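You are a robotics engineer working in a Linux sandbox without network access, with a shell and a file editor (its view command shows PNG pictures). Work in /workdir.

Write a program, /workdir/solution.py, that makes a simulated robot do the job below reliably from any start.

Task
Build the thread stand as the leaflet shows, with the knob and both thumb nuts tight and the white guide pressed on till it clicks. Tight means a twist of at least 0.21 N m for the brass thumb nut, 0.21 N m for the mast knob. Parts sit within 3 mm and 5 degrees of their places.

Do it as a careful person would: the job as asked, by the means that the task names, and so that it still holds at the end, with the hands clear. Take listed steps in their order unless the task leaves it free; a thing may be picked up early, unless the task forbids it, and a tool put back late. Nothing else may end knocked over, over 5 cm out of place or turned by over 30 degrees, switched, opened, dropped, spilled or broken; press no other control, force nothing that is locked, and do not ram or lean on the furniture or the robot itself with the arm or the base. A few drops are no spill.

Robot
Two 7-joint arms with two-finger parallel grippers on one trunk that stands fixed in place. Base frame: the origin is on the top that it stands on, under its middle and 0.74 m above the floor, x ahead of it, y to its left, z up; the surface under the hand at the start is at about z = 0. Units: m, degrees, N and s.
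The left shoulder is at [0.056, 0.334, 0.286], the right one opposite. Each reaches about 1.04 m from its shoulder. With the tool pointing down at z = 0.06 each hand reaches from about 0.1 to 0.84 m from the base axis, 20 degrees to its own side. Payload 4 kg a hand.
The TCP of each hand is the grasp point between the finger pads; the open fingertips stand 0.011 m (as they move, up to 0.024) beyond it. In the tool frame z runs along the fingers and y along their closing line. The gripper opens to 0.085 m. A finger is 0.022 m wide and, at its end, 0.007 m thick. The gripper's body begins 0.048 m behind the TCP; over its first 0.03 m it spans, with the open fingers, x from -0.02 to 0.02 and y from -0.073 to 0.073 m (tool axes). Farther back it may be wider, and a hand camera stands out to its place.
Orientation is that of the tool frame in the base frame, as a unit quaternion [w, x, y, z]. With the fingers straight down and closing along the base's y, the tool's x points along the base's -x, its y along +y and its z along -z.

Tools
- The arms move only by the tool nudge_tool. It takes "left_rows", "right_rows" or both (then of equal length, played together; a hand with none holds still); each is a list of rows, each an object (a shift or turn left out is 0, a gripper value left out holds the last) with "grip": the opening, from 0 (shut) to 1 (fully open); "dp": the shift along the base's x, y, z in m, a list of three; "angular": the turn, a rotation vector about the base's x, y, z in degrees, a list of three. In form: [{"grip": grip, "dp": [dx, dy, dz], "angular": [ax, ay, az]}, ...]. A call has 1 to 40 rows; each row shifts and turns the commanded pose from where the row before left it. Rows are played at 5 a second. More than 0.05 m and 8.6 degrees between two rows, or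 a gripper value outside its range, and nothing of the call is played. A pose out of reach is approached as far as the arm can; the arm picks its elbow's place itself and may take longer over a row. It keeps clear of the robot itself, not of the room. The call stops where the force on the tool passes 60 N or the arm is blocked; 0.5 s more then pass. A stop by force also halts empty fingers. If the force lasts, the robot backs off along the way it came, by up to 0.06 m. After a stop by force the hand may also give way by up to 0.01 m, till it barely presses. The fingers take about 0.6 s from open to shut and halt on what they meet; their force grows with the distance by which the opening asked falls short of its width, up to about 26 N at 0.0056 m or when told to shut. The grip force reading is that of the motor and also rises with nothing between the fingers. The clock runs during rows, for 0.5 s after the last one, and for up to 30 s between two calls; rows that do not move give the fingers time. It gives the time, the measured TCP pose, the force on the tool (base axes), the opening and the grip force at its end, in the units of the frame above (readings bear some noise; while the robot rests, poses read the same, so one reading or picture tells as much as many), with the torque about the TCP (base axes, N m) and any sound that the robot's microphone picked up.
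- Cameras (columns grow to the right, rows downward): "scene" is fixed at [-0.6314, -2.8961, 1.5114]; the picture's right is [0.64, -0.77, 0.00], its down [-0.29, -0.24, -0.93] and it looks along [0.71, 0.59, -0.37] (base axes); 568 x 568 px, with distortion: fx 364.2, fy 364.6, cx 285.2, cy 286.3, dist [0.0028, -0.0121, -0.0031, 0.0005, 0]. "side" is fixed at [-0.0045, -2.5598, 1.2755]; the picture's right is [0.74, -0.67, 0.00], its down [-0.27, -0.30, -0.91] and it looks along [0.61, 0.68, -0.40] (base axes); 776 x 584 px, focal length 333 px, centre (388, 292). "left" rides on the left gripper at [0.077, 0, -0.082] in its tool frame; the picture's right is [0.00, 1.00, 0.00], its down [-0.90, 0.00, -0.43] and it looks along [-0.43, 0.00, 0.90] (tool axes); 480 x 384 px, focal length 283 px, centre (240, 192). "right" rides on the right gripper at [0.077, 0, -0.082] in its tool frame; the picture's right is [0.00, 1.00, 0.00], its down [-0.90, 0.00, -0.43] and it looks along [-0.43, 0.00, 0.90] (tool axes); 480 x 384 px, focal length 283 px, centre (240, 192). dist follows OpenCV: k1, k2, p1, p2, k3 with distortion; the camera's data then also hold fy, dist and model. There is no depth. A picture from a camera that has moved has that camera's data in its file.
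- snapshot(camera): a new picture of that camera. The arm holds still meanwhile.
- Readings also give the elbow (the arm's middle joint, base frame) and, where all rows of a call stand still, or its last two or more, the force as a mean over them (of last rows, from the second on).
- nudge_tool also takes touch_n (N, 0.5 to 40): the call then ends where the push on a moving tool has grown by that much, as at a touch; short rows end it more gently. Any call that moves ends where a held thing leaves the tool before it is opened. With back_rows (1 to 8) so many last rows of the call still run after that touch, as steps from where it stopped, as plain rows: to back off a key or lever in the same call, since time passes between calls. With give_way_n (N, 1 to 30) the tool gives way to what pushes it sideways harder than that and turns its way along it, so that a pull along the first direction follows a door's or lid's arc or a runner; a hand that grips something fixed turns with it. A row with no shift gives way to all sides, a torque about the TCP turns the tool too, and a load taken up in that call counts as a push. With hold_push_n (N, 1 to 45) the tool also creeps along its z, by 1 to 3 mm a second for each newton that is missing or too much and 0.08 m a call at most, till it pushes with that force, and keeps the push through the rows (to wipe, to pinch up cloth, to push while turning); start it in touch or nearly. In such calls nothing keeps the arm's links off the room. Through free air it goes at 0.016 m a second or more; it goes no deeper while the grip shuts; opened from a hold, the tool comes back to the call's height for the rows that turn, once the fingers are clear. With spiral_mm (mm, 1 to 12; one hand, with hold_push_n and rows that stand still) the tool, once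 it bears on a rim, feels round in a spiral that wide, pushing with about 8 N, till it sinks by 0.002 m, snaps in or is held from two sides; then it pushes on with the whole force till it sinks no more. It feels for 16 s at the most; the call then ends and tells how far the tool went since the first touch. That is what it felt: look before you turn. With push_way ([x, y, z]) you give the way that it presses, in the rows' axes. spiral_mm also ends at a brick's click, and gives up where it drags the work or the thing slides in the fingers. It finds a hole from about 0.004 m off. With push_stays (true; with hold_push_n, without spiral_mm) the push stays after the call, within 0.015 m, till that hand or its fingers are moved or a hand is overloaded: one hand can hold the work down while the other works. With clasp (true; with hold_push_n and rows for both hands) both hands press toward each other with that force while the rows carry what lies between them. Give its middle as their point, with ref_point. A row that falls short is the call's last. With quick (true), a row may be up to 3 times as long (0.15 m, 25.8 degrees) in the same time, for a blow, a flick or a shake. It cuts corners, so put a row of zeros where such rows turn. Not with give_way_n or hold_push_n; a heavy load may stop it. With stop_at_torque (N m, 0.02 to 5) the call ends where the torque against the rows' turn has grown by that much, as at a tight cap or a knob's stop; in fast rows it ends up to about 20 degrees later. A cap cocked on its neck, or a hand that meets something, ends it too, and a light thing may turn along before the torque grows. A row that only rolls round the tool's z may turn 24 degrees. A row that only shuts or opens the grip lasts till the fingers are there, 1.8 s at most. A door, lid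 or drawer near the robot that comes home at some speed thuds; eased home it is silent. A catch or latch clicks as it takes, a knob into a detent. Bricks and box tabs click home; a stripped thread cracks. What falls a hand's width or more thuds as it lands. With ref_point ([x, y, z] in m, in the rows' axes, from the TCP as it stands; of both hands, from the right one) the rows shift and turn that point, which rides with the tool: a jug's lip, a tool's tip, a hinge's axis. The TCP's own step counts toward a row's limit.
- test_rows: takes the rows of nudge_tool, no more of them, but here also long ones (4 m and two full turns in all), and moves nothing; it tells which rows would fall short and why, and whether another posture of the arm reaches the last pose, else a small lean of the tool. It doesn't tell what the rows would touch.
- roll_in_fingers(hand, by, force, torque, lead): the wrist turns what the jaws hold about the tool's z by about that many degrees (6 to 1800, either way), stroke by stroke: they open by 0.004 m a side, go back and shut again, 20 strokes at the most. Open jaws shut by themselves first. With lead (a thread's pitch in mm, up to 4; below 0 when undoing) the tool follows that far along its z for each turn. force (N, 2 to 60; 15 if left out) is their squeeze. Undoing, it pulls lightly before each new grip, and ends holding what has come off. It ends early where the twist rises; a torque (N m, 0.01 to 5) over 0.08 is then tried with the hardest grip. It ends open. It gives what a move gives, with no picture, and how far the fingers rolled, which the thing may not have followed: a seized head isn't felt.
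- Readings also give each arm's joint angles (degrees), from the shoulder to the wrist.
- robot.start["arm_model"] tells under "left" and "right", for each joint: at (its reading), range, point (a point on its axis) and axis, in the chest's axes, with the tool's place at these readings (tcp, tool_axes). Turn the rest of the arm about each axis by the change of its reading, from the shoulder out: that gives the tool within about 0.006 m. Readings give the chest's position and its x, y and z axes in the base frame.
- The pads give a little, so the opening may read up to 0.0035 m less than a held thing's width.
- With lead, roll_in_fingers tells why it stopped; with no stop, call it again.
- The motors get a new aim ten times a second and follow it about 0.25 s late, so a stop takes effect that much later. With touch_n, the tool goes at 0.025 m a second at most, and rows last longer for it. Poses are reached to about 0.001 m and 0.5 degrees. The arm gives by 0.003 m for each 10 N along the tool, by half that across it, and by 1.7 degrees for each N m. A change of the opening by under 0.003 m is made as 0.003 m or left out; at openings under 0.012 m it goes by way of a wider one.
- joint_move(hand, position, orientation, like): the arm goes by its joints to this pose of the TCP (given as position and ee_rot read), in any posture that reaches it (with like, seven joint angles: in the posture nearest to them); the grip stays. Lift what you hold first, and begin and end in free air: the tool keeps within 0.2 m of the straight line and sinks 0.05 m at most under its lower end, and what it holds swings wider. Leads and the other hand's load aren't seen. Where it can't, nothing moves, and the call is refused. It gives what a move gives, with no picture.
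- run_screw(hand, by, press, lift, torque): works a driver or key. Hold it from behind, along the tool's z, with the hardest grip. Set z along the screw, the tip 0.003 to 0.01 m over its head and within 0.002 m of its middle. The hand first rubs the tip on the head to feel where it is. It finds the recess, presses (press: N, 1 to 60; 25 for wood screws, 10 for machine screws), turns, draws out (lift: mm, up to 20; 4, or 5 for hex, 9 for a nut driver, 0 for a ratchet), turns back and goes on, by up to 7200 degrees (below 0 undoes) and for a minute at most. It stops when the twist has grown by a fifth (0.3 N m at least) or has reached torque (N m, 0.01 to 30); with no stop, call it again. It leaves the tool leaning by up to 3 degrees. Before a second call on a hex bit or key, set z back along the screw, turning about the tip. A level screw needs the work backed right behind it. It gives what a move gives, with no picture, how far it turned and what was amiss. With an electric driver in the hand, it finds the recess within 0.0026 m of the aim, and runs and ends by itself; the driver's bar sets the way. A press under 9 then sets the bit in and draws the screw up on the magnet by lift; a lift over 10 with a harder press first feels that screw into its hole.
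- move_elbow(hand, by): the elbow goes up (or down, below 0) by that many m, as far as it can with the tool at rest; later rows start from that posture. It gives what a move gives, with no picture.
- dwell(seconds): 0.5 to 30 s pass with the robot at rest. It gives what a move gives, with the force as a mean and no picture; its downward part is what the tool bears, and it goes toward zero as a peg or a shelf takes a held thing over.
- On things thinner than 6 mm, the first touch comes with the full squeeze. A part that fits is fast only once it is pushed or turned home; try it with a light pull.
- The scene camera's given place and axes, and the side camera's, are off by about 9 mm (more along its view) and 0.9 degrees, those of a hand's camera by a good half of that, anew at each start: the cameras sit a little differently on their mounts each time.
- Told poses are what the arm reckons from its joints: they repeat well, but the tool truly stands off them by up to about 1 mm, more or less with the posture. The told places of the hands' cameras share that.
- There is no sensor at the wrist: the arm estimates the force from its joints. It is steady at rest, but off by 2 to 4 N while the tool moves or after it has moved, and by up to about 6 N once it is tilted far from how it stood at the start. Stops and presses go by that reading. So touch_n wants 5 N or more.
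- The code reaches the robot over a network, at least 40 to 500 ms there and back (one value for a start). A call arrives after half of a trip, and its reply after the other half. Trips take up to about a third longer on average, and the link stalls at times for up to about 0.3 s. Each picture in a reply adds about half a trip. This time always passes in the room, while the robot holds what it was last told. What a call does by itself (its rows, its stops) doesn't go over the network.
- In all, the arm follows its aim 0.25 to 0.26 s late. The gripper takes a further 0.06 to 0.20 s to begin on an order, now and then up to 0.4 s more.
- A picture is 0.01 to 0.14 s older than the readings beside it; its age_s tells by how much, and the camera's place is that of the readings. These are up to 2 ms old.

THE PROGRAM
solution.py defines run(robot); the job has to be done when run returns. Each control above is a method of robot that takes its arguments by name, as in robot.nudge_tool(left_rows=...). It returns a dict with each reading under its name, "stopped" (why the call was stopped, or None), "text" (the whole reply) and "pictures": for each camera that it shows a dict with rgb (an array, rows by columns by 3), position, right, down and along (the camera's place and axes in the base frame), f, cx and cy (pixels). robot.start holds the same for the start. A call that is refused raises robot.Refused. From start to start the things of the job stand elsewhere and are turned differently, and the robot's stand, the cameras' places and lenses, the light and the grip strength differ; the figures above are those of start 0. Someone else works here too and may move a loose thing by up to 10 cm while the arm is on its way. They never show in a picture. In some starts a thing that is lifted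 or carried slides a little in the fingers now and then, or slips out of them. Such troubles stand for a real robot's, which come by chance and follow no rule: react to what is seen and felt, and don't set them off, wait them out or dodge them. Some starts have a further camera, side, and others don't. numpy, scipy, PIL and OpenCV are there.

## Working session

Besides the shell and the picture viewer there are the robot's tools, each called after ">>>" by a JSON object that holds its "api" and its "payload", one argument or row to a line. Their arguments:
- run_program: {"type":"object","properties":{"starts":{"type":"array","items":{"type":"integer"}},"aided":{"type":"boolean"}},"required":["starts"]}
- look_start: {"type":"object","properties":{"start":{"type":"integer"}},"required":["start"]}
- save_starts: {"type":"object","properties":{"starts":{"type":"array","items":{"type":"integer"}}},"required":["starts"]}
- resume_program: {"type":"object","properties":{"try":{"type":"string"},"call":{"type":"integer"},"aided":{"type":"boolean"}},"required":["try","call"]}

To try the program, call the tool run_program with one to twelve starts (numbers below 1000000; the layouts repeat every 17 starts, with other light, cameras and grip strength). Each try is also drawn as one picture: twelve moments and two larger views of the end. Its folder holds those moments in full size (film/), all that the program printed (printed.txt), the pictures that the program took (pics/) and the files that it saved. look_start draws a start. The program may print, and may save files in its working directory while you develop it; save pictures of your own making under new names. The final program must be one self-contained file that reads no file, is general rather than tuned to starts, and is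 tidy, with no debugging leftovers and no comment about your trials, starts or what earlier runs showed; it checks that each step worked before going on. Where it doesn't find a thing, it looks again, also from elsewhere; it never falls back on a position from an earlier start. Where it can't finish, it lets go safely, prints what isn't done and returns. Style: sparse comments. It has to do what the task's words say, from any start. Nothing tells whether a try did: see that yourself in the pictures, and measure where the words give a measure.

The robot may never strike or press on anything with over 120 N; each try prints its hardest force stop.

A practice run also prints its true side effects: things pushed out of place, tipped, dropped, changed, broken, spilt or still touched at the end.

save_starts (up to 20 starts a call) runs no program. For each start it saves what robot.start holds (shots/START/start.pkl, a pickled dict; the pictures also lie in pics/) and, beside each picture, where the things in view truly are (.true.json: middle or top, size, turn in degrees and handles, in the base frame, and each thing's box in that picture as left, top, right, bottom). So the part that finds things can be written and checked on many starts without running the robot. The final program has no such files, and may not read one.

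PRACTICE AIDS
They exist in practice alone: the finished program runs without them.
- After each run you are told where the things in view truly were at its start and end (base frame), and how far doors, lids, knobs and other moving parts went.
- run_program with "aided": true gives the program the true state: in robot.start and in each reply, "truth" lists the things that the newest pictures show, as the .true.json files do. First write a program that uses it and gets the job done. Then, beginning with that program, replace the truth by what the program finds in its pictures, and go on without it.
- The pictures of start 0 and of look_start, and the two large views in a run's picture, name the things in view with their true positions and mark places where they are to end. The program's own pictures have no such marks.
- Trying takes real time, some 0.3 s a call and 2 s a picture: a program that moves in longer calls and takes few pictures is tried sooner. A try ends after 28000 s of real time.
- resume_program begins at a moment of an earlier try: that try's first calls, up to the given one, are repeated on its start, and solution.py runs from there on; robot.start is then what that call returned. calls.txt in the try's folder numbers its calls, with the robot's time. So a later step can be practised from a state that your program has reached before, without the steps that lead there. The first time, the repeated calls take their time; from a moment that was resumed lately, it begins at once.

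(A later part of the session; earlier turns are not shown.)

```bash
cd /workdir && ls && wc -l src/*.py && cat build.sh
```

```text
build.sh
cal0.pkl
core.py
crop.py
dev_log.py
exp1.py
exp2.py
exp3.py
exp4.py
exp5.py
exp6.py
exp7.py
exp8.py
exph.py
kin.py
lay.py
lib0.py
m0.png
m1.png
m2.png
m3.png
mock.py
mont.py
ov.py
pics
runs
shots
show.py
solution.py
src
start0
t1.py
t10.py
t2.py
t3.py
t4.py
t5.py
t6.py
t7.py
t8.py
t9.py
tt.py
tt2.py
v.png
vis0.py
   97 src/a_head.py
  149 src/b_shapes.py
   64 src/c_parts.py
  125 src/d_view.py
  114 src/e_arm.py
   78 src/f_bench.py
   89 src/g_space.py
   92 src/h_robot.py
  808 total
cd /workdir; cat src/[a-y]_*.py > core.py; if [ -n "$1" ]; then cat core.py "$@" > solution.py; else cp core.py solution.py; fi
```

```bash
cd /workdir && cat src/a_head.py src/b_shapes.py src/c_parts.py
```

```text
"""Builds the thread stand: finds each part with the hand cameras, fits it, and checks it."""
import itertools

import cv2
import numpy as np
from scipy.spatial.transform import Rotation

MM = 1e-3
EX, EY, EZ = np.eye(3)
DOWN = np.diag([1.0, -1, -1])


class Trouble(Exception):
    """A step went wrong; it may be tried again."""


# ---------------------------------------------------------------- geometry

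def norm(v):
    return np.sqrt((np.asarray(v) ** 2).sum(-1))


def unit(v):
    return np.asarray(v) / (norm(v)[..., None] + 1e-12)


def turn(axis, degrees):
    return cv2.Rodrigues(unit(axis) * np.radians(degrees))[0]


def rotation_vector(R):
    return Rotation.from_matrix(R).as_rotvec(degrees=True)


def bearing(v):
    return np.degrees(np.arctan2(v[1], v[0]))


def angle(a, b):
    return np.degrees(np.arccos(np.clip(unit(a) @ unit(b), -1, 1)))


def wrap(degrees, period=360):
    return (degrees + period / 2) % period - period / 2


def swing(a, b):
    """The least rotation that takes direction a to direction b."""
    axis = np.cross(a, b)
    if norm(axis) < 1e-9:
        axis = np.cross(a, EX if abs(a[0]) < 0.9 else EY)
    return turn(axis, angle(a, b))


def grid(*ticks):
    return np.stack(np.meshgrid(*ticks, indexing='ij'), -1).reshape(-1, len(ticks))


class Pose:
    def __init__(self, p=(0, 0, 0), R=np.eye(3)):
        self.p, self.R = np.array(p, float), np.array(R, float)

    def __mul__(self, other):
        return Pose(self.p + self.R @ other.p, self.R @ other.R)

    def __call__(self, points):
        return np.asarray(points) @ self.R.T + self.p

    @property
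    def z(self):
        return self.R[:, 2]

    def inv(self):
        return Pose(-self.R.T @ self.p, self.R.T)

    def local(self, points):
        return (np.asarray(points) - self.p) @ self.R

    def shifted(self, d):
        return Pose(self.p + d, self.R)

    def up(self, dz):
        return self.shifted(dz * EZ)

    def turned(self, R, about):
        return Pose(about + R @ (self.p - about), R @ self.R)

    def degrees_to(self, other):
        return np.degrees(np.arccos(np.clip(((self.R * other.R).sum() - 1) / 2, -1, 1)))

    def toward(self, other, share):
        w = rotation_vector(other.R @ self.R.T)
        return Pose(self.p + share * (other.p - self.p), turn(w, share * norm(w)) @ self.R)


def at(x, y, z, yaw=0):
    return Pose(np.array([x, y, z]) * MM, turn(EZ, yaw))


# ---------------------------------------------------------------- shapes (sizes in mm)

class Turned:
    """A solid of revolution; its profile (r, z) runs from the bottom outward, up and inward."""

    def __init__(self, profile, at=(0, 0, 0)):
        self.at = np.array(at) * MM
        self.profile = V = np.array(profile, float) * MM
        step = np.roll(V, -1, 0) - V
        self.normals = unit(np.c_[step[:, 1], -step[:, 0]])
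        self.z0 = V[:, 1].min() - MM
        cells = np.round((V - [0, self.z0]) * 5000).astype(np.int32)
        self.grid = np.zeros(cells.max(0)[::-1] + 6, np.uint8)
        cv2.fillPoly(self.grid, [cells], 1)
        self.grid = cv2.erode(self.grid, np.ones((3, 3), np.uint8))

    def inside(self, P):
        P = P - self.at
        col = (np.hypot(P[..., 0], P[..., 1]) * 5000 + 0.5).astype(int)
        row = ((P[..., 2] - self.z0) * 5000 + 0.5).astype(int)
        return self.grid[row.clip(0, len(self.grid) - 1), col.clip(0, self.grid.shape[1] - 1)] > 0

    def edges(self, eye, spacing):
        """Points, tangents and the normals of the faces on either side, for rims and limbs."""
        eye = eye - self.at
        out = []
        for k, (r, z) in enumerate(self.profile):
            before, after = self.normals[k - 1], self.normals[k]
            if r > 0:
                t = np.linspace(0, 2 * np.pi, max(12, int(2 * np.pi * r / spacing)), endpoint=False)
                e = np.c_[np.cos(t), np.sin(t), 0 * t]
                out.append((r * e + z * EZ, e[:, [1, 0, 2]] * [-1, 1, 0],
                            before[0] * e + before[1] * EZ, after[0] * e + after[1] * EZ))
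            r2, z2 = self.profile[(k + 1) % len(self.profile)]
            count = int(np.hypot(r2 - r, z2 - z) / spacing)
            if after[0] < 0.05 or not count:
                continue
            cosine = (after[0] * r + after[1] * (z - eye[2])) / (after[0] * np.hypot(*eye[:2]) + 1e-9)
            for side in (-1, 1) if abs(cosine) < 1 else ():
                t = np.arctan2(eye[1], eye[0]) + side * np.arccos(cosine)
                e = np.array([np.cos(t), np.sin(t), 0])
                a, b = r * e + z * EZ, r2 * e + z2 * EZ
                P = a + (np.arange(count)[:, None] + 0.5) / count * (b - a)
                n, lean = after[0] * e + after[1] * EZ, 0.01 * unit(eye - P)
                out.append((P, np.tile(unit(b - a), (count, 1)), n + lean, n - lean))
        P, T, A, B = map(np.vstack, zip(*out))
        return P + self.at, T, A, B

    def surface(self, spacing):
        out = []
        for a, b, n in zip(self.profile, np.roll(self.profile, -1, 0), self.normals):
            count = max(1, int(round(norm(b - a) / spacing)))
            for r, z in a + np.arange(count)[:, None] / count * (b - a) if max(a[0], b[0]) > 0 else ():
                t = np.linspace(0, 2 * np.pi, max(1, int(np.ceil(2 * np.pi * r / spacing))), endpoint=False)
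                out.append(np.c_[r * np.cos(t), r * np.sin(t), z + 0 * t])
        return np.vstack(out) + self.at


class Block:
    """A box from z0 to z1 with edges of radius soft; hole is the half width and depth of a square one."""

    def __init__(self, half_x, half_y, z0, z1, hole=(0, 0), at=(0, 0), soft=0.3):
        self.mid = np.array([*at, (z0 + z1) / 2]) * MM
        self.half = np.array([half_x, half_y, (z1 - z0) / 2]) * MM
        self.hole, self.soft = np.array(hole) * MM, soft * MM

    def inside(self, P):
        Q = P - self.mid
        hollow = (abs(Q[..., :2]) < self.hole[0]).all(-1) & (Q[..., 2] > self.half[2] - self.hole[1])
        return (norm(np.maximum(abs(Q) - self.half + self.soft, 0)) < self.soft - 0.2 * MM) & ~hollow

    def edges(self, eye, spacing):
        axes, lines = np.eye(3), []
        for k, s, t in itertools.product(range(3), (-1, 1), (-1, 1)):
            a, b = s * axes[k - 1], t * axes[k - 2]
            core = (a + b) * (self.half - self.soft)
            sight = eye - self.mid - core
            out = unit(a + b if (sight @ a) * (sight @ b) > 0 else abs(sight @ b) * a + abs(sight @ a) * b)
            lines.append((core + self.soft * out, axes[k], self.half[k] - 2 * self.soft, a, b))
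        for a, b in ((EX, EY), (EY, EX), (-EX, EY), (-EY, EX)) if self.hole[0] else ():
            lines.append((a * self.hole[0] + self.half[2] * EZ, b, self.hole[0], EZ, -a))
        counts = [max(1, int(2 * line[2] / spacing)) for line in lines]
        mid, T, half, A, B = (np.repeat(column, counts, 0) for column in zip(*lines))
        along = np.concatenate([(2 * np.arange(n) + 1) / n - 1 for n in counts]) * half
        return self.mid + mid + along[:, None] * T, T, A, B

    def surface(self, spacing):
        Q = grid(*[np.linspace(-1, 1, 1 + int(np.ceil(2 * h / spacing))) for h in self.half])
        return self.mid + Q[abs(Q).max(1) > 0.999] * self.half


class Boxes:
    def __init__(self, spans):
        spans = np.reshape(spans, (-1, 3, 2)) * MM
        self.mid, self.half = spans.mean(2), np.ptp(spans, axis=2) / 2
        self.corners = self.mid[:, None] + grid((-1, 1), (-1, 1), (-1, 1)) * self.half[:, None]
        self.least, self.most = spans[..., 0].min(0), spans[..., 1].max(0)

    def gap(self, P, radius):
        """The least distance to the balls at P, up to 3 cm."""
        near = np.maximum(self.least - P, P - self.most).max(1) < radius + 0.03
        gaps = norm(np.maximum(abs(P[near, None] - self.mid) - self.half, 0)) - radius[near, None]
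        return gaps.min(initial=0.03)


class Shape:
    def __init__(self, *solids, spacing=3):
        self.solids = solids
        self.skin = np.vstack([s.surface(spacing * MM) for s in solids])
        self.height = self.skin[:, 2].max()
        self.middle = (self.skin.min(0) + self.skin.max(0)) / 2
        self.radius = norm(self.skin - self.middle).max()
        self.bounds = Boxes(np.c_[self.skin.min(0), self.skin.max(0)] / MM)

    def inside(self, P):
        return np.any([s.inside(P) for s in self.solids], 0)

    def hides(self, P, eye):
        """Which of the points lie behind this shape as seen from eye."""
        way = unit(eye - P)
        nearest = ((self.middle - P) * way).sum(1)
        chord = self.radius ** 2 - norm(P + nearest[:, None] * way - self.middle) ** 2
        half = np.sqrt(chord.clip(0))
        hidden = (chord > 0) & (nearest + half > MM)
        first = (nearest - half).clip(0.8 * MM)[hidden]
        last = np.minimum(nearest + half, norm(eye - P))[hidden]
        steps = first[:, None] + (last - first)[:, None] * np.linspace(0, 1, 24) ** 1.6
        hidden[hidden] = self.inside(P[hidden, None] + steps[..., None] * way[hidden, None]).any(1)
        return hidden

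    def outline(self, eye, spacing):
        """The edges seen from eye: points, tangents, and outward normals (zero on inner creases)."""
        P, T, A, B = map(np.vstack, zip(*[s.edges(eye, spacing) for s in self.solids]))
        front_a, front_b = ((eye - P) * A).sum(1) > 0, ((eye - P) * B).sum(1) > 0
        rim = front_a != front_b
        keep = (rim | (front_a & front_b & ((A * B).sum(1) < 0.75))) & (P[:, 2] > -MM)
        P, T, N = P[keep], T[keep], (unit(A + B) * rim[:, None])[keep]
        seen = ~self.hides(P, eye)
        return P[seen], T[seen], N[seen]


def rod(r, z0, z1, at=(0, 0, 0)):
    return Turned([(0, z0), (r, z0), (r, z1), (0, z1)], at)


def ring(inner, outer, z0, z1, at=(0, 0, 0)):
    return Turned([(inner, z0), (outer, z0), (outer, z1), (inner, z1)], at)


# ---------------------------------------------------------------- the kit

class Kind:
    """A kind of part. The pads close on it to width, somewhere in band and no lower than low.

    turns is its symmetry (0: round), lying the tilts at which it rests on its side."""

    def __init__(self, name, shape, width, band, low, turns=0, lying=(90,), screwed=False):
        self.name, self.shape, self.turns, self.lying, self.screwed = name, shape, turns, lying, screwed
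        self.width, self.band, self.low = width * MM, np.array(band) * MM, low * MM


class Thing:
    def __init__(self, kind, pose=None):
        self.kind, self.shape, self.pose = kind, kind.shape, pose
        self.views = []
        self.place = None

    @property
    def middle(self):
        return self.pose(self.shape.middle)


CONE = Shape(Turned([(19, 0), (27, 0), (29, 5), (20.4, 97), (11, 100.5), (11, 112), (7.5, 112), (7.5, 90)]))
GUIDE = Kind('china guide', Shape(Turned([(4.4, 0), (8.2, 0), (9, 0.8), (9, 12), (5.7, 15), (5.7, 17), (9, 19.5),
                                          (9, 22), (7, 24), (0, 24), (0, 12), (3, 12), (3, 1.4)])), 18, (0, 22), -4)
DISC = Kind('tension disc', Shape(Turned([(4, 0), (15, 0.9), (15, 3.5), (4, 4.4)])), 29, (0, 4.4), -1, lying=())
SPRING = Kind('tension spring', Shape(ring(4.5, 6.8, 0, 18)), 13.6, (0, 18), 4)
NUT = Kind('brass thumb nut', Shape(Turned([(2.7, 0), (7, 0), (7, 4), (13.6, 4), (13.6, 14), (2.7, 14)])),
           27.3, (4, 14), 3, screwed=True)
PAD = Kind('cork pad', Shape(ring(4.4, 29, 0, 9.6)), 58, (0, 9.6), 1.5)
HOLDER = Kind('cone holder', Shape(Turned([(4.2, 0), (18.3, 0), (14.3, 40), (10.4, 41), (10.4, 54), (4.2, 54)])),
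              20.8, (41, 54), 42, lying=(96,))
PURPLE = Kind('purple yarn cone', CONE, 47, (56, 85), 56, lying=(95,))
ORANGE = Kind('orange yarn cone', CONE, 47, (56, 85), 56, lying=(95,))
GREEN_MAST = Kind('green mast', Shape(Block(5, 5, 0, 20), Block(9, 9, 20, 130, hole=(5.6, 20))),
                  18, (100, 130), 100, turns=4)
SILVER_MAST = Kind('silver mast', Shape(Block(5, 5, 0, 20), Block(9, 9, 20, 120), Block(5, 5, 120, 128),
                                        rod(2.5, 128, 138)), 18, (90, 120), 90, turns=4)
GUIDE_ARM = Kind('guide arm', Shape(Block(57, 11, 0, 10, hole=(5.7, 11)),
                                    *[ring(4.5, 11, 1, 9, (x, 0, 0)) for x in (-66, 66)]),
                 22, (0, 10), -2, turns=2, lying=())
KNOB = Kind('mast knob', Shape(Turned([(2.5, 0), (7.7, 0), (7.7, 11), (13.7, 11), (13.7, 22.5), (12.2, 24), (0, 24),
                                       (0, 10), (2.5, 10)])), 27.4, (11, 24), 11, lying=(90, 62), screwed=True)

BOARD_TOP = 9 * MM
PLATE = Block(105, 75, -9, 13, soft=2)
POSTS = [solid for x in (-66, 66) for solid in
         (rod(9, 13, 23.8, (x, -52, 0)), rod(3, 23.8, 59, (x, -52, 0)), rod(4, 13, 89, (x, 32, 0)))]
POSTS += [rod(7, 13, 24, (0, -52, 0)), rod(3, 24, 35, (0, -52, 0)), Block(13, 13, 13, 37, (5.5, 20), (0, 32))]
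BASE = Kind('base', Shape(PLATE, *POSTS, spacing=4), 0, (0, 0), 0)
BARE_PLATE = Shape(PLATE, spacing=20)
LEAFLET = Kind('leaflet', Shape(Block(212, 152, -120, 0), spacing=10), 0, (0, 0), 0)
RACK = Kind('rack', Shape(*[Block(14, 14, 0, 21, at=(x, -110)) for x in (-345, 345)],
                          *[Block(4, 22, 0, 8, at=(x, -122)) for x in (-35, 35)],
                          *[rod(3, 0, 16, (s * x, -32, 0)) for s in (-1, 1) for x in (155, 217, 275)]), 0, (0, 0), 0)

# Where the board holds the parts that come racked, from the middle of the base.
RACKED = [(DISC, at(s * x, -32, 10)) for s in (-1, 1) for x in (155, 217)]
RACKED += [(SPRING, at(x, -32, 10)) for x in (-275, 275)]
RACKED += [(GREEN_MAST, at(-345, -110, 1)), (SILVER_MAST, at(345, -110, 1)), (GUIDE_ARM, at(0, -122, 8))]
LOOSE = [PURPLE, ORANGE, KNOB, HOLDER, HOLDER, NUT, NUT, PAD, PAD, GUIDE]
```

```bash
cd /workdir && cat src/d_view.py src/e_arm.py
```

```text
# ---------------------------------------------------------------- pictures

def sample(image, uv):
    flat = uv.reshape(len(uv), -1, 2).astype(np.float32)
    values = cv2.remap(image, flat, None, cv2.INTER_CUBIC, borderMode=cv2.BORDER_REPLICATE)
    return values.reshape(uv.shape[:-1] + image.shape[2:])


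def robust_step(J, r, weight, scale, offset, sigma):
    """One Gauss-Newton step under a Cauchy loss and a Gaussian prior."""
    x = np.zeros(len(sigma))
    for _ in range(6):
        Jw = J.T * weight / (1 + ((r - J @ x) / scale) ** 2)
        x = np.linalg.solve(Jw @ J + np.diag(sigma ** -2.0), Jw @ r - offset / sigma ** 2)
    return x


class View:
    def __init__(self, picture, arm):
        self.arm, self.tool, self.width = arm, arm.pose, arm.width
        self.rgb, self.f = np.asarray(picture['rgb']), picture['f']
        self.centre = np.array([picture['cx'], picture['cy']]) - 0.5
        U, _, V = np.linalg.svd(np.column_stack([picture[k] for k in ('right', 'down', 'along')]))
        self.told = Pose(picture['position'], U @ V)
        self.image = cv2.GaussianBlur(16 * np.sqrt(self.rgb.astype(np.float32) + 8), (0, 0), 0.7)
        gx, gy = (cv2.Scharr(self.image, -1, *d, scale=1 / 32) for d in ((1, 0), (0, 1)))
        xx, yy, xy = (gx * gx).sum(2), (gy * gy).sum(2), (gx * gy).sum(2)
        self.grain = np.sqrt(np.percentile(xx + yy, 40))
        self.lie = np.dstack([xx - yy, 2 * xy]) / (xx + yy + (2.5 * self.grain) ** 2)[..., None]
        self.mask_fingers()

    @property
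    def camera(self):
        return self.told * self.arm.mount

    def project(self, P):
        q = self.camera.local(P)
        return self.f * q[..., :2] / q[..., 2:].clip(0.01) + self.centre

    def ray(self, uv):
        d = (np.asarray(uv) - self.centre) / self.f
        return unit(np.concatenate([d, np.ones_like(d[..., :1])], -1)) @ self.camera.R.T

    def at_height(self, uv, z):
        d, eye = self.ray(uv), self.camera.p
        return eye + d * (z - eye[2]) / d[..., 2:].clip(max=-0.05)

    def mask_fingers(self):
        self.free = np.zeros(self.rgb.shape[:2], np.uint8)
        self.free[3:-3, 3:-3] = 1
        for corners in Boxes(fingers(self.width, self.width)).corners:
            hull = cv2.convexHull(np.round(self.project(self.tool(corners))).astype(np.int32))
            cv2.fillConvexPoly(self.free, hull, 0)
        self.free = cv2.erode(self.free, np.ones((5, 5), np.uint8))

    def pick(self, image, uv):
        pixel = np.round(uv).astype(int)
        return image[pixel[..., 1].clip(0, image.shape[0] - 1), pixel[..., 0].clip(0, image.shape[1] - 1)]

    def sees(self, P, others=()):
        seen = self.pick(self.free, self.project(P)) > 0
        eye = self.camera.p
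        for thing in others:
            centre = thing.middle - eye
            if seen.any() and norm(np.cross(unit(P[seen] - eye), centre)).min() < thing.shape.radius:
                seen[seen] = ~thing.shape.hides(thing.pose.local(P[seen]), thing.pose.local(eye))
        return seen

    def outline(self, shape, pose, others=(), held=False):
        """The visible edges: their points, pixels and image normals, and the share that is in sight."""
        eye = self.camera.p
        spacing = max(2 * norm(eye - pose(shape.middle)) / self.f, shape.radius / 30)
        P, T, N = shape.outline(pose.local(eye), spacing)
        P, T = pose(P), T @ pose.R.T
        seen = np.ones(len(P), bool) if held else self.sees(P, others)
        if shape is BARE_PLATE:
            seen &= N.any(1)
        P, T = P[seen], T[seen]
        uv = self.project(P)
        return P, uv, unit(self.project(P + 1e-4 * T) - uv)[:, ::-1] * [1, -1], seen.sum() / max(1, len(seen))

    def agreement(self, uv, n):
        """How well the picture's edges lie along these: 1 at best, about 0 by chance."""
        twice = np.c_[n[:, 0] ** 2 - n[:, 1] ** 2, 2 * n[:, 0] * n[:, 1]]
        return (self.pick(self.lie, uv) * twice).sum(-1).mean(-1)

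    def offsets(self, uv, n, reach, mix):
        """How far along each normal the nearest strong edge lies, and how much it counts."""
        s = np.arange(-reach - 1, reach + 1.01, 0.5)
        line, side = uv[:, None] + s[:, None] * n[:, None], n[:, None, ::-1] * [1, -1]
        profile = sum(sample(self.image, line + k * side) for k in (-1, 0, 1)) @ mix / 3
        slope = norm(profile[:, 2:] - profile[:, :-2])
        before, here, after = slope[:, :-2], slope[:, 1:-1], slope[:, 2:]
        merit = np.sqrt(here) * ((here >= before) & (here > after)) * np.exp(-0.5 * (s[2:-2] / reach) ** 2)
        best = np.arange(len(uv)), merit.argmax(1)
        a, b, c = before[best], here[best], after[best]
        offset = s[2:-2][best[1]] + (0.25 * (a - c) / (a - 2 * b + c - 1e-6)).clip(-0.5, 0.5)
        return offset, (merit[best] > 0) * b ** 2 / (b ** 2 + (3 * self.grain) ** 2)

    def match(self, shape, pose, reach, others=(), held=False):
        """Edge points, the pixels that each moves per metre, their offsets and their weights."""
        P, uv, n, _ = self.outline(shape, pose, others, held)
        if len(P) < 8:
            return np.zeros((0, 3)), np.zeros((0, 3)), np.zeros(0), np.zeros(0)
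        mix = np.array([[1], [-1], [0]]) if shape is BARE_PLATE else np.eye(3)
        offset, weight = self.offsets(uv, n, reach, mix)
        q = self.camera.local(P)
        gain = np.c_[n, -(n * q[:, :2]).sum(1) / q[:, 2]] * self.f / q[:, 2:]
        return P, gain @ self.camera.R.T, offset, weight * min(8, 300 / len(P))


def fit(shape, seed, views, shift, tilt, frame=np.eye(3), reaches=(3, 2, 1.5), others=(), held=False, start=None):
    """Fits a pose to the edges; shift (mm) and tilt (degrees) tell how far it may leave seed along frame's axes."""
    sigma = np.r_[np.broadcast_to(shift, 3) * MM, np.radians(np.broadcast_to(tilt, 3))] + 1e-7
    pose = start or seed
    for reach in reaches:
        centre = pose(shape.middle)
        P, gain, r, weight = map(np.concatenate, zip(*[v.match(shape, pose, reach, others, held) for v in views]))
        J = np.c_[gain @ frame, np.cross(P - centre, gain) @ frame]
        offset = np.r_[(centre - seed(shape.middle)) @ frame, np.radians(rotation_vector(pose.R @ seed.R.T)) @ frame]
        x = robust_step(J, r, weight, reach / 3, offset, sigma)
        pose = pose.turned(cv2.Rodrigues(frame @ x[3:])[0], centre).shifted(frame @ x[:3])
    return pose


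# ---------------------------------------------------------------- the arms

UPPER_ARM, FOREARM, HAND = 0.4208, 0.3143, 0.3095
LIMITS = np.array([(-130, 130), (-30, 115), (20, 141), (-150, 150), (15, 112), (-164, 164)])
FULL_OPENING = 0.085
LENS = Pose((0.077, 0, -0.082), turn(EY, -25.5) @ turn(EZ, 90))
HAND_BODY = [(-22, 22, -38, 38, -80, -48), (-46, 46, -46, 46, -350, -80), (55, 100, -16, 16, -112, -74),
             (30, 80, -47, 47, -168, -112), (-60, -30, -18, 18, -122, -84)]


def fingertip(width):
    """How far the fingertips stand beyond the TCP."""
    return np.sqrt(0.0575 ** 2 - (width / 2 - 0.0055) ** 2) - 0.033


def fingers(width, opening):
    """Boxes (mm) round the fingers as they go between width and opening."""
    tip, back, a, b = fingertip(width) / MM, fingertip(opening) / MM, width / 2 / MM, opening / 2 / MM
    one = [(-11, 11, a, b + 7.5, back - 38, tip), (-9, 9, a, b + 14, back - 38, tip - 9),
           (-15, 15, a, b + 34, back - 54, tip - 36), (-20, 20, a / 2, b / 3 + 60, -80, tip - 54)]
    return one + [(x0, x1, -y1, -y0, z0, z1) for x0, x1, y0, y1, z0, z1 in one]


class Arm:
    def __init__(self, robot, hand):
        self.robot, self.hand = robot, hand
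        points = np.array(robot.start['arm_model'][hand]['point']) + robot.start['chest position']
        self.shoulder = np.r_[points[0, :2], points[1, 2]]
        self.side = 1 if hand == 'left' else -1
        self.mount = Pose()
        self.cast = np.zeros(3)
        self.read(robot.start)
        self.aim = self.pose

    def read(self, reply):
        w, x, y, z = reply[self.hand + '_ee_rot']
        self.pose = Pose(reply[self.hand + '_position'], Rotation.from_quat([x, y, z, w]).as_matrix())
        self.width = reply[self.hand + '_gripper_width']
        self.force = np.array(reply[self.hand + '_force'])
        self.joints = np.array(reply[self.hand + '_joint angles'])
        self.reply = reply
        return reply

    def posture(self, pose):
        """The elbow-up angles that come nearest to pose: swing, lean, elbow and the wrist's three."""
        wrist = pose.p - HAND * pose.z - self.shoulder
        d = np.clip(norm(wrist), 0.15, UPPER_ARM + FOREARM - 1e-4)
        elbow = np.degrees(np.arccos((d * d - UPPER_ARM ** 2 - FOREARM ** 2) / (2 * UPPER_ARM * FOREARM)))
        rise = np.degrees(np.arccos((UPPER_ARM ** 2 + d * d - FOREARM ** 2) / (2 * UPPER_ARM * d)))
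        lean = angle(wrist, EZ) - rise
        M = (turn(EZ, bearing(wrist)) @ turn(EY, lean + elbow)).T @ pose.R
        return np.array([bearing(wrist), lean, elbow, bearing(M[:, 2]), angle(M[:, 2], EZ),
                         bearing([M[2, 0], -M[2, 1]])])

    def reaches(self, pose):
        q = self.posture(pose)
        return bool(((q > LIMITS[:, 0]) & (q < LIMITS[:, 1])).all())

    def frames(self, q):
        """The tool's pose, the elbow and the wrist in posture q."""
        upper = turn(EZ, q[0]) @ turn(EY, q[1])
        lower = upper @ turn(EY, q[2])
        R = lower @ turn(EZ, q[3]) @ turn(EY, q[4]) @ turn(EZ, q[5] + 180)
        elbow = self.shoulder + UPPER_ARM * upper[:, 2]
        wrist = elbow + FOREARM * lower[:, 2]
        return Pose(wrist + HAND * R[:, 2], R), elbow, wrist

    def present_posture(self):
        q = self.posture(self.aim)
        q[5] += 360 * round((self.side * self.joints[6] - q[5]) / 360)
        return q

    def play(self, poses, opening=None, **options):
        """Leads the commanded pose through poses, one row each; tells why it stopped, if it did."""
        for first in range(0, len(poses), 40):
            rows, last = [], self.aim
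            for pose in poses[first:first + 40]:
                rows.append({'dp': (pose.p - last.p).tolist(), 'angular': rotation_vector(pose.R @ last.R.T).tolist()})
                last = pose
            if opening is not None:
                rows[0]['grip'] = float(min(1, opening / FULL_OPENING))
            stopped = self.read(self.robot.nudge_tool(**{self.hand + '_rows': rows}, **options))['stopped']
            self.aim = self.pose if stopped or 'hold_push_n' in options else last
            if stopped:
                return stopped

    def line(self, goal, step=0.04, degrees=8, **options):
        count = int(max(norm(goal.p - self.aim.p) / step, self.aim.degrees_to(goal) / degrees)) + 1
        return self.play([self.aim.toward(goal, (k + 1) / count) for k in range(count)], **options)

    def grip(self, opening):
        self.play([self.aim], opening)

    def arrived(self):
        return norm(self.pose.p - self.aim.p) < 4 * MM and self.pose.degrees_to(self.aim) < 2

    def swing_to(self, goal):
        """Goes to goal by the joints, into the elbow-up posture."""
        q = self.posture(goal)
        like = [-self.side * q[0], q[1], 0, q[2], self.side * q[3], q[4], self.side * q[5]]
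        x, y, z, w = Rotation.from_matrix(goal.R).as_quat().tolist()
        try:
            self.read(self.robot.joint_move(hand=self.hand, position=goal.p.tolist(), orientation=[w, x, y, z],
                                            like=[float(a) for a in like]))
        except self.robot.Refused:
            return False
        self.aim = self.pose if self.reply['stopped'] else goal
        return not self.reply['stopped']

    def look(self):
        reply = self.read(self.robot.snapshot(camera=self.hand))
        return View(reply['pictures'][self.hand], self)
```

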